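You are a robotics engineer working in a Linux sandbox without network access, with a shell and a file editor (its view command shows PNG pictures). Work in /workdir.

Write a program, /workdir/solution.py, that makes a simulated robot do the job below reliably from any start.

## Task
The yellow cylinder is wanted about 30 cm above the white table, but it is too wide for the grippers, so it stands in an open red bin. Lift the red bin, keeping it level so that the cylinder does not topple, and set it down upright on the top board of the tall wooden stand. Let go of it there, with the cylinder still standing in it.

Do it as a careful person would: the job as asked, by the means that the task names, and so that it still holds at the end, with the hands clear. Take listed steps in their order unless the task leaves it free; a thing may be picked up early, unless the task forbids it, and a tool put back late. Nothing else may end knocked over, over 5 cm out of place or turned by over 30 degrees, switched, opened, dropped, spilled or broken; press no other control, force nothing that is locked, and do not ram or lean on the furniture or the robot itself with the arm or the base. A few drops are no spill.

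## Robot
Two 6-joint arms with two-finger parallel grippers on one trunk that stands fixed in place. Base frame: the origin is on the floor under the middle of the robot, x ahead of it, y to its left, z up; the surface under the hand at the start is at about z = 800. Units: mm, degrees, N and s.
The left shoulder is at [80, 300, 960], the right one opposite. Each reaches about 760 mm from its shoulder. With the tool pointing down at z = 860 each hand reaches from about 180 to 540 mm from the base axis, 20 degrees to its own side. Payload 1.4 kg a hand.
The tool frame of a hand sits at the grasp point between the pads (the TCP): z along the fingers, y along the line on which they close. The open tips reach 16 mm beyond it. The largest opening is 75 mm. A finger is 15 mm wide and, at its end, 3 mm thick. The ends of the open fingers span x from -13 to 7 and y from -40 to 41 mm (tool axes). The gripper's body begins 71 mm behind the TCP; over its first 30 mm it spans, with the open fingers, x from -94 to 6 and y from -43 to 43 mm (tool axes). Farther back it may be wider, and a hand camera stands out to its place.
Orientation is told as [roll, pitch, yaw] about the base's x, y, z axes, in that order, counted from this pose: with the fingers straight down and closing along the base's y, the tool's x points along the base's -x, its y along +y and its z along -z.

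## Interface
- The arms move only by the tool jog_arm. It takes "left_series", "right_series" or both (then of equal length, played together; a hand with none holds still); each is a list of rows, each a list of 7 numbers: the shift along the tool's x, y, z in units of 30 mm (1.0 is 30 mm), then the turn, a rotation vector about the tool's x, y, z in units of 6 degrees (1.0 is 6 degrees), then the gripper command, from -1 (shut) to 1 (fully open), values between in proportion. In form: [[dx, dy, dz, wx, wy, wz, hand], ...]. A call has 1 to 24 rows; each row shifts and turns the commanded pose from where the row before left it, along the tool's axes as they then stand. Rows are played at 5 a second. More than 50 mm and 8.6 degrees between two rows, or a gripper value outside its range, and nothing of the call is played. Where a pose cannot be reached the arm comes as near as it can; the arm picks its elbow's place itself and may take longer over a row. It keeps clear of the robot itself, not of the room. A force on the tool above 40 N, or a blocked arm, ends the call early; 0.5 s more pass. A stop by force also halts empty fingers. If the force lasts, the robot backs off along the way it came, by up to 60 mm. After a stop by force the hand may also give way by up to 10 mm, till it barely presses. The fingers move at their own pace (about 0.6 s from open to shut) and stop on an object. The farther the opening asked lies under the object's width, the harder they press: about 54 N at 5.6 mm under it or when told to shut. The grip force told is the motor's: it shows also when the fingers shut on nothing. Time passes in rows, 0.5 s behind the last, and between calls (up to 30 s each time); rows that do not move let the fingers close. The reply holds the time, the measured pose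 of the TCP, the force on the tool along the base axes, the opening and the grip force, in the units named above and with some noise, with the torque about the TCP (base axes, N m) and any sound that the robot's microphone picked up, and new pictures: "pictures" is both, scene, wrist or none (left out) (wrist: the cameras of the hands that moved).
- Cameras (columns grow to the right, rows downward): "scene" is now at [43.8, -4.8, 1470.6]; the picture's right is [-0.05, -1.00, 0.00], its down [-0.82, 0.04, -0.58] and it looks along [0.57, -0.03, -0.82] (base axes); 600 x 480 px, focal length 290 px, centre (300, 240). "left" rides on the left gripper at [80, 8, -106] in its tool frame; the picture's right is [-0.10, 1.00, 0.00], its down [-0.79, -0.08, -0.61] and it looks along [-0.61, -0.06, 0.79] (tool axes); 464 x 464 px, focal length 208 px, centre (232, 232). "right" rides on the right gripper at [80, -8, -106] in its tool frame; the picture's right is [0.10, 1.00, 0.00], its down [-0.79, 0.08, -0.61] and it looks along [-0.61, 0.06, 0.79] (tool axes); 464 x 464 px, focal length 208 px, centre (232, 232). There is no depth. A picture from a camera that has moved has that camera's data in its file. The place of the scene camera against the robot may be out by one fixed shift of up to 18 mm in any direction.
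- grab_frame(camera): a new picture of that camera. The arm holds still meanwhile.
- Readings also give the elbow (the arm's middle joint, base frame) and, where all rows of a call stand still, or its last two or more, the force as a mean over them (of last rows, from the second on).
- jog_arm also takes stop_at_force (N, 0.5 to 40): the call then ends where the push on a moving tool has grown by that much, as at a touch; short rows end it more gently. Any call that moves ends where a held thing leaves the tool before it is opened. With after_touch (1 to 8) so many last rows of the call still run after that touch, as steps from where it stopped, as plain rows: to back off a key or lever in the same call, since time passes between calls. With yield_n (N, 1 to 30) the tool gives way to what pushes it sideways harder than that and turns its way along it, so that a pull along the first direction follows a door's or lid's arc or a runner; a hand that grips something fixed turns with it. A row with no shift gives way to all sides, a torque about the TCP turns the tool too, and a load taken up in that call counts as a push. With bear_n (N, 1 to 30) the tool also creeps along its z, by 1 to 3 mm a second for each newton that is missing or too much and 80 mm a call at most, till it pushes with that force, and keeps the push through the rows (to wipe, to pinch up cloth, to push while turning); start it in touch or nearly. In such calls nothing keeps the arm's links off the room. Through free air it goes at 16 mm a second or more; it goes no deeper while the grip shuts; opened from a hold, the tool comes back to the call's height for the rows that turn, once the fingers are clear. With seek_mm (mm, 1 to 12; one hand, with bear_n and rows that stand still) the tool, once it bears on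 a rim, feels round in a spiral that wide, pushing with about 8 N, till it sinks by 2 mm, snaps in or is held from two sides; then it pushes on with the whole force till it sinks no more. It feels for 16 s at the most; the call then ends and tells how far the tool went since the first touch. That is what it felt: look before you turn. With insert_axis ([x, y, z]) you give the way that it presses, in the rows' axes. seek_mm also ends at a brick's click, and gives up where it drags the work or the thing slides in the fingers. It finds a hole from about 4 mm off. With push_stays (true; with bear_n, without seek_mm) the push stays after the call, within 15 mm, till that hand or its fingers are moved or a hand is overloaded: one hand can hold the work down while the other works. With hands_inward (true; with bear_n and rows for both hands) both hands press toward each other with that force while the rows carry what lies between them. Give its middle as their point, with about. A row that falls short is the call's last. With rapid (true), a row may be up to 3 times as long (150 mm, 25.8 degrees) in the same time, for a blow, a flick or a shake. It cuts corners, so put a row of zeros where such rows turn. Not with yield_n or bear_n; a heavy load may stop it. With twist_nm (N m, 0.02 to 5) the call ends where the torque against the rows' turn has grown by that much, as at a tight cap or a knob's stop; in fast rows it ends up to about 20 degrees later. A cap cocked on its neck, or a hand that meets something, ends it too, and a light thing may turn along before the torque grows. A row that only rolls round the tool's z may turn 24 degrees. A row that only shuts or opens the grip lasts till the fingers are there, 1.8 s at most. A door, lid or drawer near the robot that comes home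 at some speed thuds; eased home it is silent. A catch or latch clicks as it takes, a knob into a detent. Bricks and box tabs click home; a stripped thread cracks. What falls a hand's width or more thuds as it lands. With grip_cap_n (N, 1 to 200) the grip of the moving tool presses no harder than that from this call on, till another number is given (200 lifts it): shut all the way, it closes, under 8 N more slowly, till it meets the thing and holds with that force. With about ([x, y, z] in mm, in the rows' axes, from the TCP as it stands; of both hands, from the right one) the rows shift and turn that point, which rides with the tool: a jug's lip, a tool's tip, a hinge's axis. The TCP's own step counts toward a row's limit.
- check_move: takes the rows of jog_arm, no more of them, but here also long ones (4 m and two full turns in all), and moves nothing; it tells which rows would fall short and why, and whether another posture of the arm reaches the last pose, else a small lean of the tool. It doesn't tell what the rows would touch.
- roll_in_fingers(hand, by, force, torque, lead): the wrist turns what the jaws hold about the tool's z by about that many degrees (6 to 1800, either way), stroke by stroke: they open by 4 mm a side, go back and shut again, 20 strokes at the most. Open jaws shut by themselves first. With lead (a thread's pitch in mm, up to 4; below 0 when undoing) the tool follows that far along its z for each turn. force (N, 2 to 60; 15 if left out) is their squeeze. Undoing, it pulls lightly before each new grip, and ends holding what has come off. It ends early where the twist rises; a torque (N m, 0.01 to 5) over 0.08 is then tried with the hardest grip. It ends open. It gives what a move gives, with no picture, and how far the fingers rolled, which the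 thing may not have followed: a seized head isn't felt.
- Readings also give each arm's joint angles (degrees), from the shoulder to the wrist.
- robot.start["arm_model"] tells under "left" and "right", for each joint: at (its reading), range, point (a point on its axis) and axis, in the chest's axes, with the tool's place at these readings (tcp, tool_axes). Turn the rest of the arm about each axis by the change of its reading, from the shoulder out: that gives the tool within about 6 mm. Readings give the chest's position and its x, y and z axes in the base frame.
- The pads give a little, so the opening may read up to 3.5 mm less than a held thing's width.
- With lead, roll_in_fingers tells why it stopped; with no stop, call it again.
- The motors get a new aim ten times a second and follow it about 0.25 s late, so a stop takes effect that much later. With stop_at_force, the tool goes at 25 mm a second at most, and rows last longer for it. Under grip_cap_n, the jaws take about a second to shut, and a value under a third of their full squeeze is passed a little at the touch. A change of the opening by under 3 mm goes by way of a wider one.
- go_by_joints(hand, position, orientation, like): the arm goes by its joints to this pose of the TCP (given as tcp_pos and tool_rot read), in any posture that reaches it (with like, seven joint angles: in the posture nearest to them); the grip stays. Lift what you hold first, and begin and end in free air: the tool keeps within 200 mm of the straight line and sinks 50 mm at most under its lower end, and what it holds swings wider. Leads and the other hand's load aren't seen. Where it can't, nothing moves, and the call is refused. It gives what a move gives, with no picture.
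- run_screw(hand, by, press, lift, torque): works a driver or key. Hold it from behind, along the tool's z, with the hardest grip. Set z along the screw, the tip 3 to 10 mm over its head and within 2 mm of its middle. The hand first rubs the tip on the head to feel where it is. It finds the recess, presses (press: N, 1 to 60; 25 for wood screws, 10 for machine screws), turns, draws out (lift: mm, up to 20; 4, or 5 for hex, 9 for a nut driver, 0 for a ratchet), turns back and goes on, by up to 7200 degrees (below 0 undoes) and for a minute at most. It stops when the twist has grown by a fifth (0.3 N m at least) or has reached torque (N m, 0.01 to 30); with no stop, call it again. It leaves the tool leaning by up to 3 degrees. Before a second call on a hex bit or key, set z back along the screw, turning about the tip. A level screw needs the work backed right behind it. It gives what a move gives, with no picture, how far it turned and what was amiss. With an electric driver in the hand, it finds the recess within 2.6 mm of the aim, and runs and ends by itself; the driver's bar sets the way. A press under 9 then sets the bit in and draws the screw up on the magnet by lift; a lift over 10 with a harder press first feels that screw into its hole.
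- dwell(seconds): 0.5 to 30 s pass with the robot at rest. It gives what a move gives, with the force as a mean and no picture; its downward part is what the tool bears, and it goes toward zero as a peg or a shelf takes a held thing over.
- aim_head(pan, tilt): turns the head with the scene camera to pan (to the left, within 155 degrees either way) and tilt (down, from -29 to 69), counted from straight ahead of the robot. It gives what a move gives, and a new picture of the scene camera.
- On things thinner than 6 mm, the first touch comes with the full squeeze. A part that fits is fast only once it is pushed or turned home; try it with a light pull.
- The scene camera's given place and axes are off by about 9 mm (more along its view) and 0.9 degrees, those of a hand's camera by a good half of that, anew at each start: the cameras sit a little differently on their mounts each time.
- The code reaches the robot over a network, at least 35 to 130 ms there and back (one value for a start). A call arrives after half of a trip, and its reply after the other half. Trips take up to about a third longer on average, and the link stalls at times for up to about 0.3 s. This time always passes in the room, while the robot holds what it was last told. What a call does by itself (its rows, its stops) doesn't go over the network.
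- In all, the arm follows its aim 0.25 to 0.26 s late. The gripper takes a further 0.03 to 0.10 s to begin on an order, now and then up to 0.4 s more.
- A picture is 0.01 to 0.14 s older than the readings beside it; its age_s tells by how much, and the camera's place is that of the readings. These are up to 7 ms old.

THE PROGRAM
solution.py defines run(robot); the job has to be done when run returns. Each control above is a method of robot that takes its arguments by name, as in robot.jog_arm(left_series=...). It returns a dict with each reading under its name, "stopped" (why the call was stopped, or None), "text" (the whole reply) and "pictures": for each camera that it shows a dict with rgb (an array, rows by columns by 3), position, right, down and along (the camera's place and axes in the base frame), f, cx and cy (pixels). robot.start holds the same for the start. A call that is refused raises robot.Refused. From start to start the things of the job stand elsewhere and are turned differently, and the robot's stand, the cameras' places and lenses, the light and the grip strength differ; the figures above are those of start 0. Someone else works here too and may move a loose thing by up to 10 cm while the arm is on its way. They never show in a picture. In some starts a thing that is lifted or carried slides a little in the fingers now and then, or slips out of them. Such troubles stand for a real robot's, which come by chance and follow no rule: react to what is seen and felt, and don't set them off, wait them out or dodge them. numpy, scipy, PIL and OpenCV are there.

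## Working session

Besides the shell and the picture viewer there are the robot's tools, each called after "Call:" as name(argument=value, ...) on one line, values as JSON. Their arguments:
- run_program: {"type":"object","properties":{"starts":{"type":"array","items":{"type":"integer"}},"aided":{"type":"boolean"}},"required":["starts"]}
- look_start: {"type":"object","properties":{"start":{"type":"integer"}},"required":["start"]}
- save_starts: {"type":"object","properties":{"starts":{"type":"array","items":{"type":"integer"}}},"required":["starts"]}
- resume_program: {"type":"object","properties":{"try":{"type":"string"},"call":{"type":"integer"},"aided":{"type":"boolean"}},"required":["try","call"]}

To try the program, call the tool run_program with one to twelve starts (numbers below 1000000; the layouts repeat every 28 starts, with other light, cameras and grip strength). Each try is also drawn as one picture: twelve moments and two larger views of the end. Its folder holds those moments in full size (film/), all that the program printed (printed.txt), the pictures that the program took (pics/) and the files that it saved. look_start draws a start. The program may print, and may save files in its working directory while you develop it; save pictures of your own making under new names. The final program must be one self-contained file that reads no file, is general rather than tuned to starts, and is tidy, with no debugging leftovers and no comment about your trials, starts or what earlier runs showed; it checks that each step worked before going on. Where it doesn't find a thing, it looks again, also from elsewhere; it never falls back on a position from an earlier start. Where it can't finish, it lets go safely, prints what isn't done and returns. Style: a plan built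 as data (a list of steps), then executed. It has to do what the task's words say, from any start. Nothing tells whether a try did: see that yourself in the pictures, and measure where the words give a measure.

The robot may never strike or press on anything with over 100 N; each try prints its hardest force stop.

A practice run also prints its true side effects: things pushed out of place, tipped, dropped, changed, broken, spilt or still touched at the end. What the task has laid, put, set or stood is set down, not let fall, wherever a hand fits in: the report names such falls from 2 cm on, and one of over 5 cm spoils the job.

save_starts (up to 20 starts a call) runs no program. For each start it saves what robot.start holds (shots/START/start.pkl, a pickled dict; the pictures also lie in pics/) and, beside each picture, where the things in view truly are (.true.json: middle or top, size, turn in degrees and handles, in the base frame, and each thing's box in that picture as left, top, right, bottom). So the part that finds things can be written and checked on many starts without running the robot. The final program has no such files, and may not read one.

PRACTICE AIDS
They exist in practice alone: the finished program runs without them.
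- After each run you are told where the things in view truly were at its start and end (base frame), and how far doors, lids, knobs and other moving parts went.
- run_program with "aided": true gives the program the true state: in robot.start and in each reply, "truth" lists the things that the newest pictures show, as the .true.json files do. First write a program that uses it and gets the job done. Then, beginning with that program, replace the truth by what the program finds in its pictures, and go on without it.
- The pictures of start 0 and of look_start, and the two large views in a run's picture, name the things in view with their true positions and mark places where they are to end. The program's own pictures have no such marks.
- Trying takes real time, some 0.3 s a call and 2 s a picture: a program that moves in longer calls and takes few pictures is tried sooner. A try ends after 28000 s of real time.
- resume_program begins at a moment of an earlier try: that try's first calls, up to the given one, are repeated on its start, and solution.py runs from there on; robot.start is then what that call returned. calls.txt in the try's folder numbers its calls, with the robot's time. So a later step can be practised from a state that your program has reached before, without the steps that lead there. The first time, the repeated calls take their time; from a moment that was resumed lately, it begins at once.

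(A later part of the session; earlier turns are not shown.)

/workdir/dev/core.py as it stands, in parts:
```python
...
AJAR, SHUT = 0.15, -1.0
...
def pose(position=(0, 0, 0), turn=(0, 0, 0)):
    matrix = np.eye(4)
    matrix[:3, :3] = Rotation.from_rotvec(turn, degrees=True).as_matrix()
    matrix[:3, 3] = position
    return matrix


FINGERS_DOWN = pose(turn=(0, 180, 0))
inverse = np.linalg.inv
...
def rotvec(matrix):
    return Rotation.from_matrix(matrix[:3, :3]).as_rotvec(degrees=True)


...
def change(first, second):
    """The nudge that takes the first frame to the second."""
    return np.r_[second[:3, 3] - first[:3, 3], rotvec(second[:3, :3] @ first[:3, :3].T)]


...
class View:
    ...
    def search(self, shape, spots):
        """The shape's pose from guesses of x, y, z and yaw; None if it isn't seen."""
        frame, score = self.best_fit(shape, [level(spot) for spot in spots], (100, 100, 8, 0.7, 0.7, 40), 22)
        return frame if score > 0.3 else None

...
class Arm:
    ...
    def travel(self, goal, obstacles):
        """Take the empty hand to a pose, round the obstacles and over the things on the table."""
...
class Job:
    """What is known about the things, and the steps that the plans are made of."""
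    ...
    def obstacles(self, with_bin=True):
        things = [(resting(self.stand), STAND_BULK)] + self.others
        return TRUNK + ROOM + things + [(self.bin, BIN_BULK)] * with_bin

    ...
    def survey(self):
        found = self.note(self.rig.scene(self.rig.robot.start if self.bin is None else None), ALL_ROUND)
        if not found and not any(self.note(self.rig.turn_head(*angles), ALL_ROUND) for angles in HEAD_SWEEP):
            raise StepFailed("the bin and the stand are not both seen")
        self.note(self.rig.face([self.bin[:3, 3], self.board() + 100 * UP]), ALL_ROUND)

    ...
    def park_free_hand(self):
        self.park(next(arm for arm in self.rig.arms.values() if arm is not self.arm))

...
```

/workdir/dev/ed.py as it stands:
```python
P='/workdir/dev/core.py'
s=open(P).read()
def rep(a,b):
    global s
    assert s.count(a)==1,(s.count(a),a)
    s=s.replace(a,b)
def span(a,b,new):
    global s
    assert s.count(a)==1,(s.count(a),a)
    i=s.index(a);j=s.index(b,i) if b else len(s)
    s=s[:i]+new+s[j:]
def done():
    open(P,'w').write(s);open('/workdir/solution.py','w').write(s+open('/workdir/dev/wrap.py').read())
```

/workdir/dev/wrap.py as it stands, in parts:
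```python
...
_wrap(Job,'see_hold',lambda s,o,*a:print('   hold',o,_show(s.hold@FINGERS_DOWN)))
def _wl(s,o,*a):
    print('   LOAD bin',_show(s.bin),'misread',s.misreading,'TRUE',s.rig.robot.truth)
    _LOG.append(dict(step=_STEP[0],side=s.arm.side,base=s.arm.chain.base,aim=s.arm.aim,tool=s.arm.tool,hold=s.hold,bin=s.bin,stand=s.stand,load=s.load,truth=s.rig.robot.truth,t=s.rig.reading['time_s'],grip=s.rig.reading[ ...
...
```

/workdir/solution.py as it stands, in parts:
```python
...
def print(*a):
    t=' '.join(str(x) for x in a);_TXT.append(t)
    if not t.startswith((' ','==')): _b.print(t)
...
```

Call:
run_program(starts=[0,9,11,12,14,17,19,20,21,22,23,26], aided=true)

```text
start 0: the program crashed; ended at 30 s after 18 calls; force stops 0; side effects: parts bin red is still touched; picture: runs/014_start0/film.png
truly, at the start (base frame, mm): parts bin middle [450.0, 91.0, 862.0], turned -90.0 degrees; top of the tall wooden stand top [520.0, -209.0, 1100.0], turned -90.0 degrees; green octagonal prism middle [500.0, 361.0, 870.0], turned -90.0 degrees; tall wooden stand middle [520.0, -209.0, 950.0], turned -90.0 degrees; yellow cylinder middle [450.0, 91.0, 900.0], turned -90.0 degrees
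truly, at the end (base frame, mm): parts bin middle [448.0, 93.0, 862.0], turned -88.0 degrees; top of the tall wooden stand top [520.0, -209.0, 1100.0], turned -90.0 degrees; yellow cylinder middle [448.0, 95.0, 900.0], turned -88.0 degrees; tall wooden stand middle [520.0, -209.0, 950.0], turned -90.0 degrees; green octagonal prism middle [500.0, 361.0, 870.0], turned -90.0 degrees
GRIP right [-73. -62.] 0.0 0.2
Traceback (most recent call last):
  File "solution.py", line 954, in run
    try: _run(_Spy(robot))
         ~~~~^^^^^^^^^^^^^
  File "solution.py", line 896, in run
    if execute(job, retreat_plan(job) + SURVEY) and execute(job, work_plan(job)):
                                                    ~~~~~~~^^^^^^^^^^^^^^^^^^^^^
  File "solution.py", line 951, in execute
    def execute(job,plan): return _execute(job,[_named(s) for s in plan])
                                  ~~~~~~~~^^^^^^^^^^^^^^^^^^^^^^^^^^^^^^^
  File "solution.py", line 886, in execute
    step.action(job, *step.arguments)
    ~~~~~~~~~~~^^^^^^^^^^^^^^^^^^^^^^
  File "solution.py", line 946, in f
    print('==',st.name,'t',job.rig.reading['time_s'],'cpu %.1f'%_tm.process_time()); out=st.action(job,*a)
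                                                                                         ~~~~~~~~~^^^^^^^^
  File "solution.py", line 794, in close_fingers
    self.watch_load(tilt_spread=0.3)
    ~~~~~~~~~~~~~~~^^^^^^^^^^^^^^^^^
  File "solution.py", line 930, in new
    out=old(s,*a,**k); after(s,out,*a,**k); return out
                       ~~~~~^^^^^^^^^^^^^^
TypeError: _wl() got an unexpected keyword argument 'tilt_spread'

start 9: the program crashed; ended at 31 s after 21 calls; force stops 0; side effects: parts bin red is still touched; picture: runs/014_start9/film.png
truly, at the start (base frame, mm): parts bin middle [500.0, 235.0, 862.0], turned -90.0 degrees; top of the tall wooden stand top [570.0, -65.0, 1100.0], turned -90.0 degrees; yellow cylinder middle [500.0, 235.0, 900.0], turned -90.0 degrees; tall wooden stand middle [570.0, -65.0, 950.0], turned -90.0 degrees; green octagonal prism middle [550.0, 505.0, 870.0], turned -90.0 degrees
truly, at the end (base frame, mm): parts bin middle [498.0, 240.0, 863.0], turned -88.0 degrees; top of the tall wooden stand top [570.0, -65.0, 1100.0], turned -90.0 degrees; yellow cylinder middle [499.0, 239.0, 900.0], turned -88.0 degrees; tall wooden stand middle [570.0, -65.0, 950.0], turned -90.0 degrees; green octagonal prism middle [550.0, 505.0, 870.0], turned -90.0 degrees
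GRIP right [-73. -71.] 0.0 1.2
Traceback (most recent call last):
  File "solution.py", line 954, in run
    try: _run(_Spy(robot))
         ~~~~^^^^^^^^^^^^^
  File "solution.py", line 896, in run
    if execute(job, retreat_plan(job) + SURVEY) and execute(job, work_plan(job)):
                                                    ~~~~~~~^^^^^^^^^^^^^^^^^^^^^
  File "solution.py", line 951, in execute
    def execute(job,plan): return _execute(job,[_named(s) for s in plan])
                                  ~~~~~~~~^^^^^^^^^^^^^^^^^^^^^^^^^^^^^^^
  File "solution.py", line 886, in execute
    step.action(job, *step.arguments)
    ~~~~~~~~~~~^^^^^^^^^^^^^^^^^^^^^^
  File "solution.py", line 946, in f
    print('==',st.name,'t',job.rig.reading['time_s'],'cpu %.1f'%_tm.process_time()); out=st.action(job,*a)
                                                                                         ~~~~~~~~~^^^^^^^^
  File "solution.py", line 794, in close_fingers
    self.watch_load(tilt_spread=0.3)
    ~~~~~~~~~~~~~~~^^^^^^^^^^^^^^^^^
  File "solution.py", line 930, in new
    out=old(s,*a,**k); after(s,out,*a,**k); return out
                       ~~~~~^^^^^^^^^^^^^^
TypeError: _wl() got an unexpected keyword argument 'tilt_spread'

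start 11: the program crashed; ended at 36 s after 25 calls; force stops 0; side effects: parts bin red is still touched; picture: runs/014_start11/film.png
truly, at the start (base frame, mm): parts bin middle [550.0, 216.0, 862.0], turned -90.0 degrees; top of the tall wooden stand top [620.0, -84.0, 1100.0], turned -90.0 degrees; yellow cylinder middle [550.0, 216.0, 900.0], turned -90.0 degrees; green octagonal prism middle [600.0, 486.0, 870.0], turned -90.0 degrees; tall wooden stand middle [620.0, -84.0, 950.0], turned -90.0 degrees
truly, at the end (base frame, mm): parts bin middle [546.0, 219.0, 863.0], turned -87.0 degrees; top of the tall wooden stand top [620.0, -84.0, 1100.0], turned -90.0 degrees; yellow cylinder middle [547.0, 219.0, 900.0], turned -88.0 degrees; tall wooden stand middle [620.0, -84.0, 950.0], turned -90.0 degrees; green octagonal prism middle [600.0, 486.0, 870.0], turned -90.0 degrees
GRIP right [-73. -74.] 5.0 2.2
Traceback (most recent call last):
  File "solution.py", line 954, in run
    try: _run(_Spy(robot))
         ~~~~^^^^^^^^^^^^^
  File "solution.py", line 896, in run
    if execute(job, retreat_plan(job) + SURVEY) and execute(job, work_plan(job)):
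                                                    ~~~~~~~^^^^^^^^^^^^^^^^^^^^^
  File "solution.py", line 951, in execute
    def execute(job,plan): return _execute(job,[_named(s) for s in plan])
                                  ~~~~~~~~^^^^^^^^^^^^^^^^^^^^^^^^^^^^^^^
  File "solution.py", line 886, in execute
    step.action(job, *step.arguments)
    ~~~~~~~~~~~^^^^^^^^^^^^^^^^^^^^^^
  File "solution.py", line 946, in f
    print('==',st.name,'t',job.rig.reading['time_s'],'cpu %.1f'%_tm.process_time()); out=st.action(job,*a)
                                                                                         ~~~~~~~~~^^^^^^^^
  File "solution.py", line 794, in close_fingers
    self.watch_load(tilt_spread=0.3)
    ~~~~~~~~~~~~~~~^^^^^^^^^^^^^^^^^
  File "solution.py", line 930, in new
    out=old(s,*a,**k); after(s,out,*a,**k); return out
                       ~~~~~^^^^^^^^^^^^^^
TypeError: _wl() got an unexpected keyword argument 'tilt_spread'

start 12: the program crashed; ended at 31 s after 17 calls; force stops 0; side effects: parts bin red is still touched; picture: runs/014_start12/film.png
truly, at the start (base frame, mm): parts bin middle [450.0, -49.0, 862.0], turned -90.0 degrees; top of the tall wooden stand top [520.0, -349.0, 1100.0], turned -90.0 degrees; green octagonal prism middle [500.0, 221.0, 870.0], turned -90.0 degrees; tall wooden stand middle [520.0, -349.0, 950.0], turned -90.0 degrees; yellow cylinder middle [450.0, -49.0, 900.0], turned -90.0 degrees
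truly, at the end (base frame, mm): parts bin middle [447.0, -52.0, 862.0], turned -93.0 degrees; top of the tall wooden stand top [520.0, -349.0, 1100.0], turned -90.0 degrees; yellow cylinder middle [446.0, -51.0, 900.0], turned -93.0 degrees; green octagonal prism middle [500.0, 221.0, 870.0], turned -90.0 degrees; tall wooden stand middle [520.0, -349.0, 950.0], turned -90.0 degrees
GRIP right [ 73. -62.] 5.0 0.3
Traceback (most recent call last):
  File "solution.py", line 954, in run
    try: _run(_Spy(robot))
         ~~~~^^^^^^^^^^^^^
  File "solution.py", line 896, in run
    if execute(job, retreat_plan(job) + SURVEY) and execute(job, work_plan(job)):
                                                    ~~~~~~~^^^^^^^^^^^^^^^^^^^^^
  File "solution.py", line 951, in execute
    def execute(job,plan): return _execute(job,[_named(s) for s in plan])
                                  ~~~~~~~~^^^^^^^^^^^^^^^^^^^^^^^^^^^^^^^
  File "solution.py", line 886, in execute
    step.action(job, *step.arguments)
    ~~~~~~~~~~~^^^^^^^^^^^^^^^^^^^^^^
  File "solution.py", line 946, in f
    print('==',st.name,'t',job.rig.reading['time_s'],'cpu %.1f'%_tm.process_time()); out=st.action(job,*a)
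                                                                                         ~~~~~~~~~^^^^^^^^
  File "solution.py", line 794, in close_fingers
    self.watch_load(tilt_spread=0.3)
    ~~~~~~~~~~~~~~~^^^^^^^^^^^^^^^^^
  File "solution.py", line 930, in new
    out=old(s,*a,**k); after(s,out,*a,**k); return out
                       ~~~~~^^^^^^^^^^^^^^
TypeError: _wl() got an unexpected keyword argument 'tilt_spread'

start 14: the program crashed; ended at 36 s after 20 calls; force stops 0; side effects: parts bin red is still touched; picture: runs/014_start14/film.png
truly, at the start (base frame, mm): parts bin middle [407.0, 130.0, 862.0], turned -90.0 degrees; top of the tall wooden stand top [477.0, -170.0, 1100.0], turned -90.0 degrees; green octagonal prism middle [457.0, 400.0, 870.0], turned -90.0 degrees; tall wooden stand middle [477.0, -170.0, 950.0], turned -90.0 degrees; yellow cylinder middle [407.0, 130.0, 900.0], turned -90.0 degrees
truly, at the end (base frame, mm): parts bin middle [407.0, 131.0, 863.0], turned -90.0 degrees; top of the tall wooden stand top [477.0, -170.0, 1100.0], turned -90.0 degrees; yellow cylinder middle [407.0, 131.0, 900.0], turned -90.0 degrees; tall wooden stand middle [477.0, -170.0, 950.0], turned -90.0 degrees; green octagonal prism middle [457.0, 400.0, 870.0], turned -90.0 degrees
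truly, parts that move: upper clamp knob turns from 0 (shut) to 180 (open) degrees: 0 at the start, 0 to 0 on the way, 0 at the end
GRIP right [-73. -53.] 0.0 1.5
Traceback (most recent call last):
  File "solution.py", line 954, in run
    try: _run(_Spy(robot))
         ~~~~^^^^^^^^^^^^^
  File "solution.py", line 896, in run
    if execute(job, retreat_plan(job) + SURVEY) and execute(job, work_plan(job)):
                                                    ~~~~~~~^^^^^^^^^^^^^^^^^^^^^
  File "solution.py", line 951, in execute
    def execute(job,plan): return _execute(job,[_named(s) for s in plan])
                                  ~~~~~~~~^^^^^^^^^^^^^^^^^^^^^^^^^^^^^^^
  File "solution.py", line 886, in execute
    step.action(job, *step.arguments)
    ~~~~~~~~~~~^^^^^^^^^^^^^^^^^^^^^^
  File "solution.py", line 946, in f
    print('==',st.name,'t',job.rig.reading['time_s'],'cpu %.1f'%_tm.process_time()); out=st.action(job,*a)
                                                                                         ~~~~~~~~~^^^^^^^^
  File "solution.py", line 794, in close_fingers
    self.watch_load(tilt_spread=0.3)
    ~~~~~~~~~~~~~~~^^^^^^^^^^^^^^^^^
  File "solution.py", line 930, in new
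    out=old(s,*a,**k); after(s,out,*a,**k); return out
                       ~~~~~^^^^^^^^^^^^^^
TypeError: _wl() got an unexpected keyword argument 'tilt_spread'

start 17: the program crashed; ended at 32 s after 19 calls; force stops 0; side effects: parts bin red is still touched; picture: runs/014_start17/film.png
truly, at the start (base frame, mm): parts bin middle [550.0, 119.0, 862.0], turned -90.0 degrees; top of the tall wooden stand top [620.0, -181.0, 1100.0], turned -90.0 degrees; green octagonal prism middle [600.0, 389.0, 870.0], turned -90.0 degrees; yellow cylinder middle [550.0, 119.0, 900.0], turned -90.0 degrees; tall wooden stand middle [620.0, -181.0, 950.0], turned -90.0 degrees
truly, at the end (base frame, mm): parts bin middle [548.0, 123.0, 863.0], turned -88.0 degrees; top of the tall wooden stand top [620.0, -181.0, 1100.0], turned -90.0 degrees; yellow cylinder middle [550.0, 123.0, 900.0], turned -89.0 degrees; tall wooden stand middle [620.0, -181.0, 950.0], turned -90.0 degrees; green octagonal prism middle [600.0, 389.0, 870.0], turned -90.0 degrees
truly, parts that move: upper clamp knob turns from 0 (shut) to 180 (open) degrees: 0 at the start, 0 to 0 on the way, 0 at the end
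GRIP right [-73. -71.] 0.0 1.1
Traceback (most recent call last):
  File "solution.py", line 954, in run
    try: _run(_Spy(robot))
         ~~~~^^^^^^^^^^^^^
  File "solution.py", line 896, in run
    if execute(job, retreat_plan(job) + SURVEY) and execute(job, work_plan(job)):
                                                    ~~~~~~~^^^^^^^^^^^^^^^^^^^^^
  File "solution.py", line 951, in execute
    def execute(job,plan): return _execute(job,[_named(s) for s in plan])
                                  ~~~~~~~~^^^^^^^^^^^^^^^^^^^^^^^^^^^^^^^
  File "solution.py", line 886, in execute
    step.action(job, *step.arguments)
    ~~~~~~~~~~~^^^^^^^^^^^^^^^^^^^^^^
  File "solution.py", line 946, in f
    print('==',st.name,'t',job.rig.reading['time_s'],'cpu %.1f'%_tm.process_time()); out=st.action(job,*a)
                                                                                         ~~~~~~~~~^^^^^^^^
  File "solution.py", line 794, in close_fingers
    self.watch_load(tilt_spread=0.3)
    ~~~~~~~~~~~~~~~^^^^^^^^^^^^^^^^^
  File "solution.py", line 930, in new
    out=old(s,*a,**k); after(s,out,*a,**k); return out
                       ~~~~~^^^^^^^^^^^^^^
TypeError: _wl() got an unexpected keyword argument 'tilt_spread'

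start 19: the program crashed; ended at 27 s after 14 calls; force stops 0; side effects: parts bin red is still touched; picture: runs/014_start19/film.png
truly, at the start (base frame, mm): parts bin middle [500.0, 96.0, 862.0], turned -90.0 degrees; top of the tall wooden stand top [570.0, -204.0, 1100.0], turned -90.0 degrees; green octagonal prism middle [550.0, 366.0, 870.0], turned -90.0 degrees; yellow cylinder middle [500.0, 96.0, 900.0], turned -90.0 degrees; tall wooden stand middle [570.0, -204.0, 950.0], turned -90.0 degrees
truly, at the end (base frame, mm): parts bin middle [500.0, 99.0, 863.0], turned -89.0 degrees; top of the tall wooden stand top [570.0, -204.0, 1100.0], turned -90.0 degrees; yellow cylinder middle [500.0, 99.0, 900.0], turned -90.0 degrees; tall wooden stand middle [570.0, -204.0, 950.0], turned -90.0 degrees; green octagonal prism middle [550.0, 366.0, 870.0], turned -90.0 degrees
GRIP right [-73. -62.] 0.0 0.3
Traceback (most recent call last):
  File "solution.py", line 954, in run
    try: _run(_Spy(robot))
         ~~~~^^^^^^^^^^^^^
  File "solution.py", line 896, in run
    if execute(job, retreat_plan(job) + SURVEY) and execute(job, work_plan(job)):
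                                                    ~~~~~~~^^^^^^^^^^^^^^^^^^^^^
  File "solution.py", line 951, in execute
    def execute(job,plan): return _execute(job,[_named(s) for s in plan])
                                  ~~~~~~~~^^^^^^^^^^^^^^^^^^^^^^^^^^^^^^^
  File "solution.py", line 886, in execute
    step.action(job, *step.arguments)
    ~~~~~~~~~~~^^^^^^^^^^^^^^^^^^^^^^
  File "solution.py", line 946, in f
    print('==',st.name,'t',job.rig.reading['time_s'],'cpu %.1f'%_tm.process_time()); out=st.action(job,*a)
                                                                                         ~~~~~~~~~^^^^^^^^
  File "solution.py", line 794, in close_fingers
    self.watch_load(tilt_spread=0.3)
    ~~~~~~~~~~~~~~~^^^^^^^^^^^^^^^^^
  File "solution.py", line 930, in new
    out=old(s,*a,**k); after(s,out,*a,**k); return out
                       ~~~~~^^^^^^^^^^^^^^
TypeError: _wl() got an unexpected keyword argument 'tilt_spread'

start 20: the program crashed; ended at 35 s after 21 calls; force stops 0; side effects: parts bin red is still touched; picture: runs/014_start20/film.png
truly, at the start (base frame, mm): parts bin middle [450.0, 236.0, 862.0], turned -90.0 degrees; top of the tall wooden stand top [520.0, -64.0, 1100.0], turned -90.0 degrees; yellow cylinder middle [450.0, 236.0, 900.0], turned -90.0 degrees; tall wooden stand middle [520.0, -64.0, 950.0], turned -90.0 degrees; green octagonal prism middle [500.0, 506.0, 870.0], turned -90.0 degrees
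truly, at the end (base frame, mm): parts bin middle [448.0, 242.0, 862.0], turned -87.0 degrees; top of the tall wooden stand top [520.0, -64.0, 1100.0], turned -90.0 degrees; yellow cylinder middle [450.0, 241.0, 900.0], turned -89.0 degrees; tall wooden stand middle [520.0, -64.0, 950.0], turned -90.0 degrees; green octagonal prism middle [500.0, 506.0, 870.0], turned -90.0 degrees
GRIP right [-73. -62.] 5.0 0.5
Traceback (most recent call last):
  File "solution.py", line 954, in run
    try: _run(_Spy(robot))
         ~~~~^^^^^^^^^^^^^
  File "solution.py", line 896, in run
    if execute(job, retreat_plan(job) + SURVEY) and execute(job, work_plan(job)):
                                                    ~~~~~~~^^^^^^^^^^^^^^^^^^^^^
  File "solution.py", line 951, in execute
    def execute(job,plan): return _execute(job,[_named(s) for s in plan])
                                  ~~~~~~~~^^^^^^^^^^^^^^^^^^^^^^^^^^^^^^^
  File "solution.py", line 886, in execute
    step.action(job, *step.arguments)
    ~~~~~~~~~~~^^^^^^^^^^^^^^^^^^^^^^
  File "solution.py", line 946, in f
    print('==',st.name,'t',job.rig.reading['time_s'],'cpu %.1f'%_tm.process_time()); out=st.action(job,*a)
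                                                                                         ~~~~~~~~~^^^^^^^^
  File "solution.py", line 794, in close_fingers
    self.watch_load(tilt_spread=0.3)
    ~~~~~~~~~~~~~~~^^^^^^^^^^^^^^^^^
  File "solution.py", line 930, in new
    out=old(s,*a,**k); after(s,out,*a,**k); return out
                       ~~~~~^^^^^^^^^^^^^^
TypeError: _wl() got an unexpected keyword argument 'tilt_spread'

start 21: the program crashed; ended at 30 s after 18 calls; force stops 0; side effects: parts bin red is still touched; picture: runs/014_start21/film.png
truly, at the start (base frame, mm): parts bin middle [550.0, 4.0, 862.0], turned -90.0 degrees; top of the tall wooden stand top [620.0, -296.0, 1100.0], turned -90.0 degrees; green octagonal prism middle [600.0, 274.0, 870.0], turned -90.0 degrees; tall wooden stand middle [620.0, -296.0, 950.0], turned -90.0 degrees; yellow cylinder middle [550.0, 4.0, 900.0], turned -90.0 degrees
truly, at the end (base frame, mm): parts bin middle [548.0, 5.0, 863.0], turned -88.0 degrees; top of the tall wooden stand top [620.0, -296.0, 1100.0], turned -90.0 degrees; yellow cylinder middle [549.0, 4.0, 900.0], turned -89.0 degrees; tall wooden stand middle [620.0, -296.0, 950.0], turned -90.0 degrees; green octagonal prism middle [600.0, 274.0, 870.0], turned -90.0 degrees
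GRIP right [-73. -68.] -5.0 0.8
Traceback (most recent call last):
  File "solution.py", line 954, in run
    try: _run(_Spy(robot))
         ~~~~^^^^^^^^^^^^^
  File "solution.py", line 896, in run
    if execute(job, retreat_plan(job) + SURVEY) and execute(job, work_plan(job)):
                                                    ~~~~~~~^^^^^^^^^^^^^^^^^^^^^
  File "solution.py", line 951, in execute
    def execute(job,plan): return _execute(job,[_named(s) for s in plan])
                                  ~~~~~~~~^^^^^^^^^^^^^^^^^^^^^^^^^^^^^^^
  File "solution.py", line 886, in execute
    step.action(job, *step.arguments)
    ~~~~~~~~~~~^^^^^^^^^^^^^^^^^^^^^^
  File "solution.py", line 946, in f
    print('==',st.name,'t',job.rig.reading['time_s'],'cpu %.1f'%_tm.process_time()); out=st.action(job,*a)
                                                                                         ~~~~~~~~~^^^^^^^^
  File "solution.py", line 794, in close_fingers
    self.watch_load(tilt_spread=0.3)
    ~~~~~~~~~~~~~~~^^^^^^^^^^^^^^^^^
  File "solution.py", line 930, in new
    out=old(s,*a,**k); after(s,out,*a,**k); return out
                       ~~~~~^^^^^^^^^^^^^^
TypeError: _wl() got an unexpected keyword argument 'tilt_spread'

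start 22: the program crashed; ended at 27 s after 16 calls; force stops 0; side effects: parts bin red is still touched; picture: runs/014_start22/film.png
truly, at the start (base frame, mm): parts bin middle [500.0, -38.0, 862.0], turned -90.0 degrees; top of the tall wooden stand top [570.0, -338.0, 1100.0], turned -90.0 degrees; green octagonal prism middle [550.0, 232.0, 870.0], turned -90.0 degrees; tall wooden stand middle [570.0, -338.0, 950.0], turned -90.0 degrees; yellow cylinder middle [500.0, -38.0, 900.0], turned -90.0 degrees
truly, at the end (base frame, mm): parts bin middle [496.0, -40.0, 862.0], turned -94.0 degrees; top of the tall wooden stand top [570.0, -338.0, 1100.0], turned -90.0 degrees; yellow cylinder middle [496.0, -41.0, 900.0], turned -93.0 degrees; green octagonal prism middle [550.0, 232.0, 870.0], turned -90.0 degrees; tall wooden stand middle [570.0, -338.0, 950.0], turned -90.0 degrees
GRIP right [ 73. -65.] 0.0 0.4
Traceback (most recent call last):
  File "solution.py", line 954, in run
    try: _run(_Spy(robot))
         ~~~~^^^^^^^^^^^^^
  File "solution.py", line 896, in run
    if execute(job, retreat_plan(job) + SURVEY) and execute(job, work_plan(job)):
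                                                    ~~~~~~~^^^^^^^^^^^^^^^^^^^^^
  File "solution.py", line 951, in execute
    def execute(job,plan): return _execute(job,[_named(s) for s in plan])
                                  ~~~~~~~~^^^^^^^^^^^^^^^^^^^^^^^^^^^^^^^
  File "solution.py", line 886, in execute
    step.action(job, *step.arguments)
    ~~~~~~~~~~~^^^^^^^^^^^^^^^^^^^^^^
  File "solution.py", line 946, in f
    print('==',st.name,'t',job.rig.reading['time_s'],'cpu %.1f'%_tm.process_time()); out=st.action(job,*a)
                                                                                         ~~~~~~~~~^^^^^^^^
  File "solution.py", line 794, in close_fingers
    self.watch_load(tilt_spread=0.3)
    ~~~~~~~~~~~~~~~^^^^^^^^^^^^^^^^^
  File "solution.py", line 930, in new
    out=old(s,*a,**k); after(s,out,*a,**k); return out
                       ~~~~~^^^^^^^^^^^^^^
TypeError: _wl() got an unexpected keyword argument 'tilt_spread'

start 23: the program crashed; ended at 29 s after 18 calls; force stops 0; side effects: parts bin red is still touched; picture: runs/014_start23/film.png
truly, at the start (base frame, mm): parts bin middle [500.0, 345.0, 862.0], turned -90.0 degrees; top of the tall wooden stand top [570.0, 45.0, 1100.0], turned -90.0 degrees; green octagonal prism middle [550.0, 615.0, 870.0], turned -90.0 degrees; yellow cylinder middle [500.0, 345.0, 900.0], turned -90.0 degrees; tall wooden stand middle [570.0, 45.0, 950.0], turned -90.0 degrees
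truly, at the end (base frame, mm): parts bin middle [498.0, 344.0, 862.0], turned -92.0 degrees; top of the tall wooden stand top [570.0, 45.0, 1100.0], turned -90.0 degrees; yellow cylinder middle [498.0, 345.0, 900.0], turned -92.0 degrees; green octagonal prism middle [550.0, 615.0, 870.0], turned -90.0 degrees; upper clamp knob middle [389.0, -645.0, 1109.0], turned to 0.0 degrees (shut 0.0, open 180.0); tall wooden stand middle [570.0, 45.0, 950.0], turned -90.0 degrees
truly, parts that move: upper clamp knob turns from 0 (shut) to 180 (open) degrees: 0 at the start, 0 to 0 on the way, 0 at the end
GRIP left [ 73. -71.] -5.0 1.4
Traceback (most recent call last):
  File "solution.py", line 954, in run
    try: _run(_Spy(robot))
         ~~~~^^^^^^^^^^^^^
  File "solution.py", line 896, in run
    if execute(job, retreat_plan(job) + SURVEY) and execute(job, work_plan(job)):
                                                    ~~~~~~~^^^^^^^^^^^^^^^^^^^^^
  File "solution.py", line 951, in execute
    def execute(job,plan): return _execute(job,[_named(s) for s in plan])
                                  ~~~~~~~~^^^^^^^^^^^^^^^^^^^^^^^^^^^^^^^
  File "solution.py", line 886, in execute
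    step.action(job, *step.arguments)
    ~~~~~~~~~~~^^^^^^^^^^^^^^^^^^^^^^
  File "solution.py", line 946, in f
    print('==',st.name,'t',job.rig.reading['time_s'],'cpu %.1f'%_tm.process_time()); out=st.action(job,*a)
                                                                                         ~~~~~~~~~^^^^^^^^
  File "solution.py", line 794, in close_fingers
    self.watch_load(tilt_spread=0.3)
    ~~~~~~~~~~~~~~~^^^^^^^^^^^^^^^^^
  File "solution.py", line 930, in new
    out=old(s,*a,**k); after(s,out,*a,**k); return out
                       ~~~~~^^^^^^^^^^^^^^
TypeError: _wl() got an unexpected keyword argument 'tilt_spread'

start 26: the program crashed; ended at 66 s after 40 calls; force stops 0; side effects: parts bin red is still touched; picture: runs/014_start26/film.png
truly, at the start (base frame, mm): parts bin middle [379.0, 180.0, 862.0], turned -90.0 degrees; top of the tall wooden stand top [449.0, -120.0, 1100.0], turned -90.0 degrees; green octagonal prism middle [429.0, 450.0, 870.0], turned -90.0 degrees; tall wooden stand middle [449.0, -120.0, 950.0], turned -90.0 degrees; yellow cylinder middle [379.0, 180.0, 900.0], turned -90.0 degrees
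truly, at the end (base frame, mm): parts bin middle [377.0, 181.0, 862.0], turned -88.0 degrees; top of the tall wooden stand top [449.0, -120.0, 1100.0], turned -90.0 degrees; yellow cylinder middle [378.0, 180.0, 900.0], turned -88.0 degrees; tall wooden stand middle [449.0, -120.0, 950.0], turned -90.0 degrees; green octagonal prism middle [429.0, 450.0, 870.0], turned -90.0 degrees
GRIP right [-73. -68.] 0.0 5.1
Could not put the fingers astride the wall: the hand does not come into line with the bin's wall.
GRIP right [-73. -68.] 0.0 4.8
Traceback (most recent call last):
  File "solution.py", line 954, in run
    try: _run(_Spy(robot))
         ~~~~^^^^^^^^^^^^^
  File "solution.py", line 896, in run
    if execute(job, retreat_plan(job) + SURVEY) and execute(job, work_plan(job)):
                                                    ~~~~~~~^^^^^^^^^^^^^^^^^^^^^
  File "solution.py", line 951, in execute
    def execute(job,plan): return _execute(job,[_named(s) for s in plan])
                                  ~~~~~~~~^^^^^^^^^^^^^^^^^^^^^^^^^^^^^^^
  File "solution.py", line 886, in execute
    step.action(job, *step.arguments)
    ~~~~~~~~~~~^^^^^^^^^^^^^^^^^^^^^^
  File "solution.py", line 946, in f
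    print('==',st.name,'t',job.rig.reading['time_s'],'cpu %.1f'%_tm.process_time()); out=st.action(job,*a)
                                                                                         ~~~~~~~~~^^^^^^^^
  File "solution.py", line 794, in close_fingers
    self.watch_load(tilt_spread=0.3)
    ~~~~~~~~~~~~~~~^^^^^^^^^^^^^^^^^
  File "solution.py", line 930, in new
    out=old(s,*a,**k); after(s,out,*a,**k); return out
                       ~~~~~^^^^^^^^^^^^^^
TypeError: _wl() got an unexpected keyword argument 'tilt_spread'
```

```bash
cd /workdir/dev; sed -i 's/def _wl(s,o,\*a):/def _wl(s,o,*a,**k):/' wrap.py; python -c "
from ed import *
done()"; cd ../runs; grep -E "hold|mv|==|Could" 014_start26/log.txt | cut -c1-200 | sed -n 6,60p; for s in 0 9 12 20 22; do echo $s; grep -E "hold|mv" 014_start$s/log.txt | tail -3 | cut -c1-170; done
```

```text
   mv #4 t 18.5 right aim [237.7 105.2 965.   -0.  -68.   -0.1] err [0.8 1.1 4.8 0.5 0.5 0.4] F [0.6, 0.4, 1.4] gap 42.9 0.2 q [ 84.  28.  88.  51. -67.  75.]
== put the fingers astride the wall t 18.5 cpu 7.7
   hold True [-153.2  -68.9  165.9    5.3  -68.3   -1. ]
   mv #7 t 21.4 right aim [261.9  99.  939.2  -5.3 -67.6   0.9] err [-1.6  0.7  4.2  0.7 -0.3 -0.2] F [-1.1, -2.3, 0.4] gap 42.9 0.0 q [ 81.  29.  93.  40. -66.  64.]
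   hold True [-133.8  -75.   140.5    0.2  -68.9   -0.6]
   mv #9 t 23.5 right aim [323.6  98.  890.2  -5.5 -66.6   1.5] err [-20.3   2.   21.8   0.7  -0.7  -0.1] F [-1.6, 4.2, -0.2] gap 42.9 0.0 q [ 72.  33. 100.  13. -62.  47.]
   hold True [-89.8 -75.5 110.4  -0.  -68.7   0. ]
   mv #11 t 24.6 right aim [341.6  99.2 871.9  -5.5 -65.8   1.5] err [-37.8   1.   40.    0.7  -1.4   0. ] F [-0.6, 2.1, 0.5] gap 42.9 0.2 q [ 70.  36. 100.   8. -60.  44.]
   hold True [-89.2 -75.2 110.3  -0.1 -68.7   0.1]
   mv #13 t 25.7 right aim [358.9 100.1 853.6  -5.4 -65.2   1.4] err [-54.8   0.1  58.2   0.7  -2.1   0.1] F [-1.3, 1.6, 1.9] gap 42.9 0.0 q [ 68.  39.  99.   3. -58.  41.]
   hold True [-89.  -75.  110.   -0.1 -68.6   0.1]
   mv #15 t 26.7 right aim [375.8 100.9 835.4  -5.4 -64.5   1.3] err [-71.7  -0.8  76.3   0.6  -2.7   0.2] F [-0.5, 0.1, 1.3] gap 42.9 0.1 q [ 66.  43.  98.  -0. -56.  39.]
   hold True [-89.  -75.2 109.8  -0.1 -68.7  -0. ]
Could not put the fingers astride the wall: the hand does not come into line with the bin's wall.
== let go and draw back t 26.7 cpu 8.5
   mv #17 t 29.2 right aim [375.8 100.9 835.4  -5.4 -64.5   1.3] err [-71.8  -0.8  76.1   0.6  -2.7   0.3] F [-1.5, -0.3, 0.8] gap 42.9 0.0 q [ 66.  43.  98.  -0. -56.  39.]
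   mv #18 t 31.9 right aim [308.8 107.  895.1  -5.3 -63.9   1.4] err [-74.   -4.4  68.8   0.1  -1.9  -0. ] F [1.6, -5.3, -1.3] gap 42.9 0.0 q [ 74.  34.  95.  24. -60.  53.]
== take the hand away t 31.9 cpu 8.5
   mv #21 t 40.4 right aim [ 216.3 -372.9 1016.     0.   -15.   -25. ] err [ 1.2  1.9 -2.2 -0.3 -0.1  0.3] F [0.6, -1.1, 0.7] gap 42.9 0.0 q [-25. -25. 115.  75.  -0.   0.]
== find the bin and the stand t 40.4 cpu 10.8
== choose a hand and a grip t 43.4 cpu 14.7
== park the free hand t 43.4 cpu 14.8
== bring the hand before the bin t 43.4 cpu 14.8
   mv #25 t 53.2 right aim [238.7 105.6 965.   -0.  -68.   -0.1] err [ 0.8  1.   6.   1.2  0.3 -0.3] F [1.6, -4.4, 1.4] gap 42.9 0.1 q [ 84.  28.  88.  50. -67.  75.]
== put the fingers astride the wall t 53.2 cpu 17.2
   hold True [-152.4  -68.8  167.5    6.1  -68.5   -1.8]
   mv #28 t 56.0 right aim [231.2 101.  963.   -6.1 -67.3   1.7] err [ 1.4 -1.8  4.7  0.3 -0.  -0.4] F [3.0, -7.7, -0.8] gap 42.9 0.1 q [ 85.  29.  86.  55. -67.  73.]
   hold True [-159.4  -76.1  163.5   -1.   -68.4   -0.4]
   mv #30 t 57.9 right aim [261.3 103.  938.6  -5.1 -66.9   2.1] err [-0.9  0.3  0.1 -0.4 -0.6  0.1] F [1.0, -2.2, -1.0] gap 42.9 0.0 q [ 81.  29.  93.  38. -65.  62.]
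   hold True [-133.5  -71.1  135.7   -0.7  -68.8    0.9]
   mv #32 t 59.2 right aim [266.1 101.6 942.7  -4.4 -66.2   1.2] err [-0.9 -1.2 -3.5 -1.  -0.5  0.3] F [-1.3, -0.1, -1.5] gap 42.9 0.1 q [ 80.  29.  92.  39. -65.  63.]
   hold True [-129.2  -74.3  136.1   -0.8  -67.9    0. ]
   mv #34 t 61.7 right aim [323.  101.2 897.9  -3.6 -66.3   1.1] err [-0.5  2.7 10.3  0.7 -0.7  0. ] F [-1.4, 1.4, 3.7] gap 42.9 0.0 q [ 72.  32.  99.  14. -61.  48.]
   hold True [-70.  -71.1 108.    1.8 -68.4  -0. ]
   mv #36 t 63.2 right aim [321.6  97.8 883.2  -5.4 -65.9   1.2] err [ 1.1  3.  10.8  1.2 -1.  -0.1] F [-1.0, -3.0, 2.4] gap 42.9 0.0 q [ 72.  34. 100.  14. -61.  48.]
   hold True [-68.6 -75.   92.4   0.8 -68.2  -0.3]
== grip the wall t 63.2 cpu 18.1
   mv #38 t 65.9 right aim [321.6  97.8 883.2  -5.4 -65.9   1.2] err [ 1.5  3.3 10.6  1.5 -1.  -0.2] F [0.2, -0.6, 2.8] gap 3.1 52.0 q [ 72.  34. 100.  14. -61.  48.]
   hold True [-68.7 -72.4  92.7   1.  -68.7  -2.1]
0
   hold True [-71.7 -73.3  89.9  -0.3 -61.6  -0. ]
   mv #16 t 29.6 right aim [387.   17.9 886.1   1.5 -59.7   0.2] err [ 0.6  1.1  4.9  0.7 -0.5 -0.2] F [-0.9, -0.5, 0.8] gap 3.0 54.5 q [ 57.  22. 117.  -3. -46.  38.]
   hold True [-70.4 -72.4  90.5   0.1 -62.   -2.3]
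9
   hold True [-71.3 -73.2  92.9   0.  -70.7   0.1]
   mv #19 t 30.6 right aim [451.5 156.9 878.9  -2.8 -67.2   1.3] err [-1.1  0.5  5.8  0.8 -0.3 -0.1] F [-0.6, -0.9, 1.1] gap 3.4 51.0 q [ 61.  53.  70.   7. -54.  32.]
   hold True [-69.5 -72.8  92.5   1.1 -71.1  -1.5]
12
   hold True [-73.   73.4  90.9  -0.  -62.2   1.2]
   mv #15 t 30.3 right aim [393.2  15.5 878.7  -5.5 -58.1   3.1] err [-1.5  1.5  2.7  0.4 -0.1  0.4] F [-2.0, -2.8, 0.2] gap 3.0 57.3 q [ 56.  24. 114.   0. -45.  32.]
   hold True [-73.4  75.4  90.8   0.9 -61.9   4.7]
20
   hold True [-69.2 -71.8  95.2   0.5 -62.1   0.2]
   mv #19 t 34.7 right aim [393.5 162.5 894.3  -2.3 -61.5   0.7] err [-0.7  1.1  4.3  0.7 -0.2  0.2] F [-1.4, -2.0, -0.1] gap 3.0 55.7 q [ 66.  50.  68.  26. -54.  45.]
   hold True [-68.8 -73.3  96.7   0.7 -62.3  -2.1]
22
   hold True [-70.   75.6  93.5  -0.3 -64.9  -0.7]
   mv #14 t 27.1 right aim [432.2  41.9 904.3   2.6 -65.1  -1.5] err [-1.5  1.8  1.7  0.5  0.2  0.6] F [-1.4, -2.6, -0.3] gap 3.0 56.3 q [ 55.  28. 107.  -6. -48.  34.]
   hold True [-74.2  75.   95.6   1.4 -65.    6.6]
```

```bash
cd /workdir; for d in runs/007_* runs/008_*; do echo -n "$d "; grep -A3 "== grip the wall" $d/log.txt | grep hold | head -1; done
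cat dev/core.py > solution.py; cat >> solution.py <<'E'

import re
def run(robot):
    job=Job(robot);job.survey();job.arm=job.rig.arms['right'];job.park_free_hand();arm=job.arm;arm.fingers=AJAR
    def P(x,z,th,y=100): return pose((x,y,z),(0,-th,0))@FINGERS_DOWN
    arm.travel(P(290,1010,60),job.obstacles())
    print(change(arm.aim,arm.tool))
    def rows(ps):
        ps=[arm.aim]+ps
        return [np.r_[(inverse(a)@b)[:3,3]/30,rotvec(inverse(a)@b)/6,AJAR].tolist() for a,b in zip(ps,ps[1:])]
    first=True
    for y in (100,-30):
      for th in (41,47,53,60,68,75):
        out=[]
        for x in range(230,341,10):
            zs=[950-4*i for i in range(23)]
            r=robot.check_move(right_series=rows([P(x,980,th,y)]+[P(x,z,th,y) for z in zs]))
            if first: print(r); first=False
            m=re.search(r'[Rr]ows? (\d+)',r['text'])
            out.append('%4d'%(zs[max(int(m.group(1))-2,0)]) if m else '   -')
        print(y,th,*out)
E
```

```text
runs/007_start1    hold True [-62.4 -75.5 101.1   1.  -68.4  -1.6]
runs/007_start2    hold True [-63.5 -80.3  98.7   1.1 -52.8   0.2]
runs/007_start3    hold True [-66.9  76.4  99.4  -0.8 -70.8   1.5]
runs/007_start4    hold True [-64.8 -68.8 102.1  -0.  -73.8  -4. ]
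runs/007_start5    hold True [-63.5  76.3  96.5  -0.1 -61.6   1.9]
runs/007_start8    hold True [-64.1 -77.8  95.3   0.2 -68.   -2. ]
runs/008_start10    hold True [-61.2 -70.2 101.8   1.1 -77.5  -0.5]
runs/008_start11    hold True [-63.8 -73.6 100.5   0.8 -77.3  -1.6]
runs/008_start12    hold True [-69.5 -70.5 100.2   0.9 -65.1  -0.7]
runs/008_start13    hold True [-60.9  72.9 102.4  -1.  -68.6   1.7]
runs/008_start14    hold True [-64.1 -71.8  97.4   1.3 -55.7   0.4]
runs/008_start15    hold True [-65.7 -75.1 100.    0.6 -71.3  -1.7]
runs/008_start16    hold True [-71.9 -71.6 105.2   0.1 -66.   -1.9]
runs/008_start17    hold True [-63.  -73.2 101.3   1.1 -71.8  -1.3]
runs/008_start18    hold True [-63.7 -76.4 102.5   1.  -67.9  -1.3]
runs/008_start6    hold True [-68.6 -73.   96.    1.  -67.6  -1.2]
runs/008_start7    hold True [-66.9 -74.8 100.6   1.5 -71.2  -0.5]
runs/008_start9    hold True [-62.2 -72.6  98.8   1.1 -71.2  -1.5]
```

Call:
run_program(starts=[10], aided=true)

```text
start 10: the program ran to its end; ended at 36 s after 148 calls; force stops 0; side effects: none; picture: runs/015_start10/film.png
truly, at the start (base frame, mm): parts bin middle [570.0, 80.0, 862.0], turned -90.0 degrees; top of the tall wooden stand top [640.0, -220.0, 1100.0], turned -90.0 degrees; green octagonal prism middle [620.0, 350.0, 870.0], turned -90.0 degrees; tall wooden stand middle [640.0, -220.0, 950.0], turned -90.0 degrees; yellow cylinder middle [570.0, 80.0, 900.0], turned -90.0 degrees
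truly, at the end (base frame, mm): parts bin middle [570.0, 80.0, 862.0], turned -90.0 degrees; top of the tall wooden stand top [640.0, -220.0, 1100.0], turned -90.0 degrees; yellow cylinder middle [570.0, 80.0, 900.0], turned -90.0 degrees; green octagonal prism middle [620.0, 350.0, 870.0], turned -90.0 degrees
[-0.2        -0.2         1.9         0.30400783  0.49893567  0.11830641]
{'stopped': None, 'text': 'every row is in reach', 'every row is in reach': '', 'truth': [{'name': 'parts bin', 'centre': [570.0, 80.0, 862.0], 'size': [150.0, 235.0, 125.0], 'yaw': -90.0, 'tilt': 0, 'foot_top_z': [800.0, 925.0], 'handles': [[456.0, 80.0, 865.0]]}, {'name': 'top of the tall wooden stand', 'top': [640.0, -220.0, 1100.0], 'size': [130.0, 130.0], 'yaw': -90.0}, {'name': 'yellow cylinder', 'centre': [570.0, 80.0, 900.0], 'size': [87.0, 81.0, 192.0], 'yaw': -90.0, 'tilt': 0, 'foot_top_z': [804.0, 996.0]}, {'name': 'green octagonal prism', 'centre': [620.0, 350.0, 870.0], 'size': [61.0, 61.0, 140.0], 'yaw': -90.0, 'tilt': 0, 'foot_top_z': [800.0, 940.0]}], 'pictures': {}}
100 41    -    -    -    -    -    -    -    -    -    -    -    -
100 47    -    -    -    -    -    -    -    -    -    -    -    -
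100 53  862  862  862  862  862  862  862  862  862  862    -    -
100 60  882  882  882  882  882  882  882  882  882  882    -    -
100 68  902  902  906  906  906  902  906  906  902  886    -    -
100 75  922  922  922  922  922  922  922  922  918    -    -    -
-30 41    -    -    -    -    -    -    -    -    -    -    -    -
-30 47    -    -    -    -    -    -    -    -    -    -    -    -
-30 53  862  862  862  862  862  862  862  862  862  862    -    -
-30 60  882  882  882  882  882  882  882  882  882  882    -    -
-30 68  902  902  902  902  902  902  902  902  902  886    -    -
-30 75  922  922  922  922  922  922  922  922  918    -    -    -
```

```bash
cd /workdir; python - <<'E'
s=open('solution.py').read()
s=s.replace("for y in (100,-30):","for y in (-330,-280,-230,-180,-130,-80,150,200,250):").replace("for th in (41,47,53,60,68,75):","for th in (53,68):").replace("range(230,341,10)","range(250,371,15)").replace("if first: print(r); first=False","if first and r['text'][:5]!='every': print(r['text']); first=False")
s=s.replace("if m else '   -')","+('s' if 'itself' in r['text'] else ' ') if m else '   - ')")
open('solution.py','w').write(s)
E
```

```text
(no output)
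```

Call:
run_program(starts=[10], aided=true)

```text
start 10: the program ran to its end; ended at 39 s after 166 calls; force stops 0; side effects: none; picture: runs/016_start10/film.png
truly, at the start (base frame, mm): parts bin middle [570.0, 80.0, 862.0], turned -90.0 degrees; top of the tall wooden stand top [640.0, -220.0, 1100.0], turned -90.0 degrees; green octagonal prism middle [620.0, 350.0, 870.0], turned -90.0 degrees; tall wooden stand middle [640.0, -220.0, 950.0], turned -90.0 degrees; yellow cylinder middle [570.0, 80.0, 900.0], turned -90.0 degrees
truly, at the end (base frame, mm): parts bin middle [570.0, 80.0, 862.0], turned -90.0 degrees; top of the tall wooden stand top [640.0, -220.0, 1100.0], turned -90.0 degrees; yellow cylinder middle [570.0, 80.0, 900.0], turned -90.0 degrees; green octagonal prism middle [620.0, 350.0, 870.0], turned -90.0 degrees
[ 0.3        -0.6         1.8         0.10038241  0.60008756  0.27267896]
right hand would fall short: row 1, 2, 3, 4, 5, 6, 7, 8, 9, 10, 11, 12, 13, 14, 15, 16, 17, 18, 19, 20, 21, 22, 23, 24 (row 1: the arm would meet the robot's body; short by 102.0 mm and 2.0 degrees; no clear posture reaches the last pose from here; it does with the tool turned by [13.0, 21.0, 17.0] degrees about the base axes)
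-330 53  950   950   950   862   862     -     -     -     - 
-330 68  950   950   950   902   902   894   882   862     - 
-280 53  950   950   950   862   862     -     -     -     - 
-280 68  950   950   950   906   902   894   882   866     - 
-230 53  950   950   862   862   862     -     -     -     - 
-230 68  950   902   902   902   902   878     -     -     - 
-180 53  866   862   862   862   862     -     -     -     - 
-180 68  902   902   902   902   902     -     -     -     - 
-130 53  862   862   862   862   862     -     -     -     - 
-130 68  902   902   902   902   902     -     -     -     - 
-80 53  862   862   862   862   862     -     -     -     - 
-80 68  902   902   902   902   902     -     -     -     - 
150 53  862   862   862   862   862     -     -     -     - 
150 68  902   902   902   902   902     -     -     -     - 
200 53  950   950   950   950   950   950   950   950   950 
200 68  906   906   906   906   906     -     -     -     - 
250 53  950   950   950   950   950   950   950   950   950 
250 68  950   950   950   950   950   950   950   950   950
```

View /workdir/runs/014_start26/film.png

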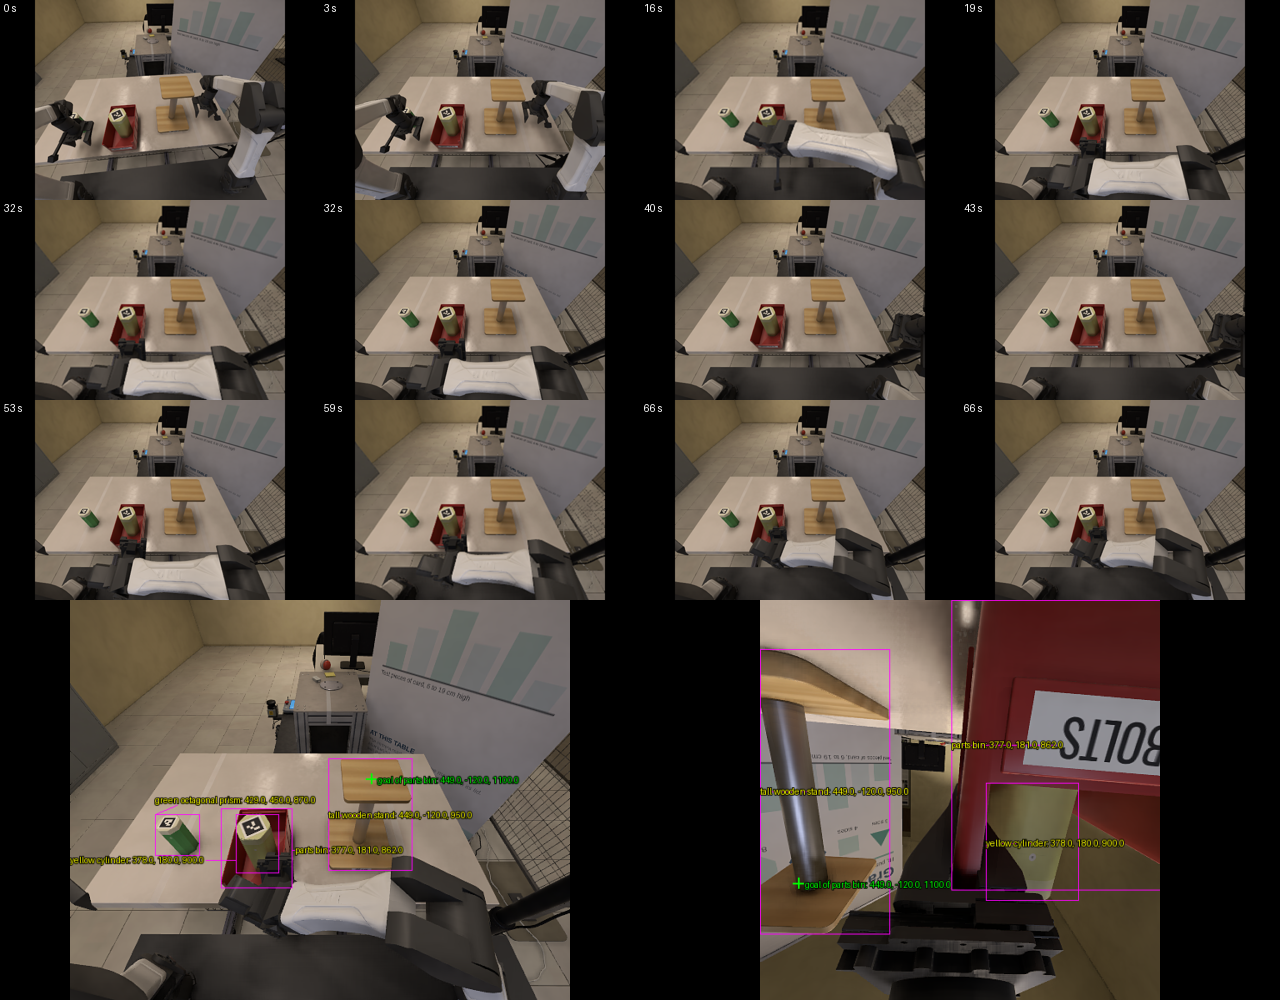

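```bash
cd /workdir/runs; grep -h EXTRA 014_start26/log.txt | cut -c1-400 | head -3; grep -h EXTRA 008_*/log.txt 007_*/log.txt| cut -c1-260 | sed 's/call [0-9]* [0-9.]*//' | sort | uniq -c | sort -rn | head
```

```text
   EXTRA call 9 23.5 {'right hand out of reach, approached as far as the arm can': "row 7 (row 7: the arm would meet the robot's body; short by 12.0 mm and 0.0 degrees)"}
   EXTRA call 11 24.6 {'right hand out of reach, approached as far as the arm can': "row 2 (row 2: the arm would meet the robot's body; short by 6.0 mm and 0.0 degrees)"}
   EXTRA call 13 25.7 {'right hand out of reach, approached as far as the arm can': "row 2 (row 2: the arm would meet the robot's body; short by 5.0 mm and 0.0 degrees)"}
     32    EXTRA  {'stops so far': 1}
     18    EXTRA  {'stops so far': 3}
      8    EXTRA  {'stops so far': 6}
      2    EXTRA  {'stops so far': 5}
      2    EXTRA  {'stops so far': 4}
      2    EXTRA  {'stops so far': 2}
      1    EXTRA  {'stopped': 'stopped in row 8 (right hand): the held thing left the tool; the commanded pose is now the measured one', 'stops so far': 1, 'stopped in row 8 (right hand)': 'the held thing left the tool; the commanded pose is now the measu
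      1    EXTRA  {'stopped': 'stopped in row 6 (right hand): the arm was blocked; the commanded pose is now the measured one', 'stops so far': 5, 'stopped in row 6 (right hand)': 'the arm was blocked; the commanded pose is now the measured one'}
      1    EXTRA  {'stopped': 'stopped in row 6 (right hand): the arm was blocked; the commanded pose is now the measured one', 'stops so far': 3, 'stopped in row 6 (right hand)': 'the arm was blocked; the commanded pose is now the measured one'}
      1    EXTRA  {'stopped': 'stopped in row 4 (right hand): the arm was blocked; the commanded pose is now the measured one', 'stops so far': 6, 'stopped in row 4 (right hand)': 'the arm was blocked; the commanded pose is now the measured one'}
```

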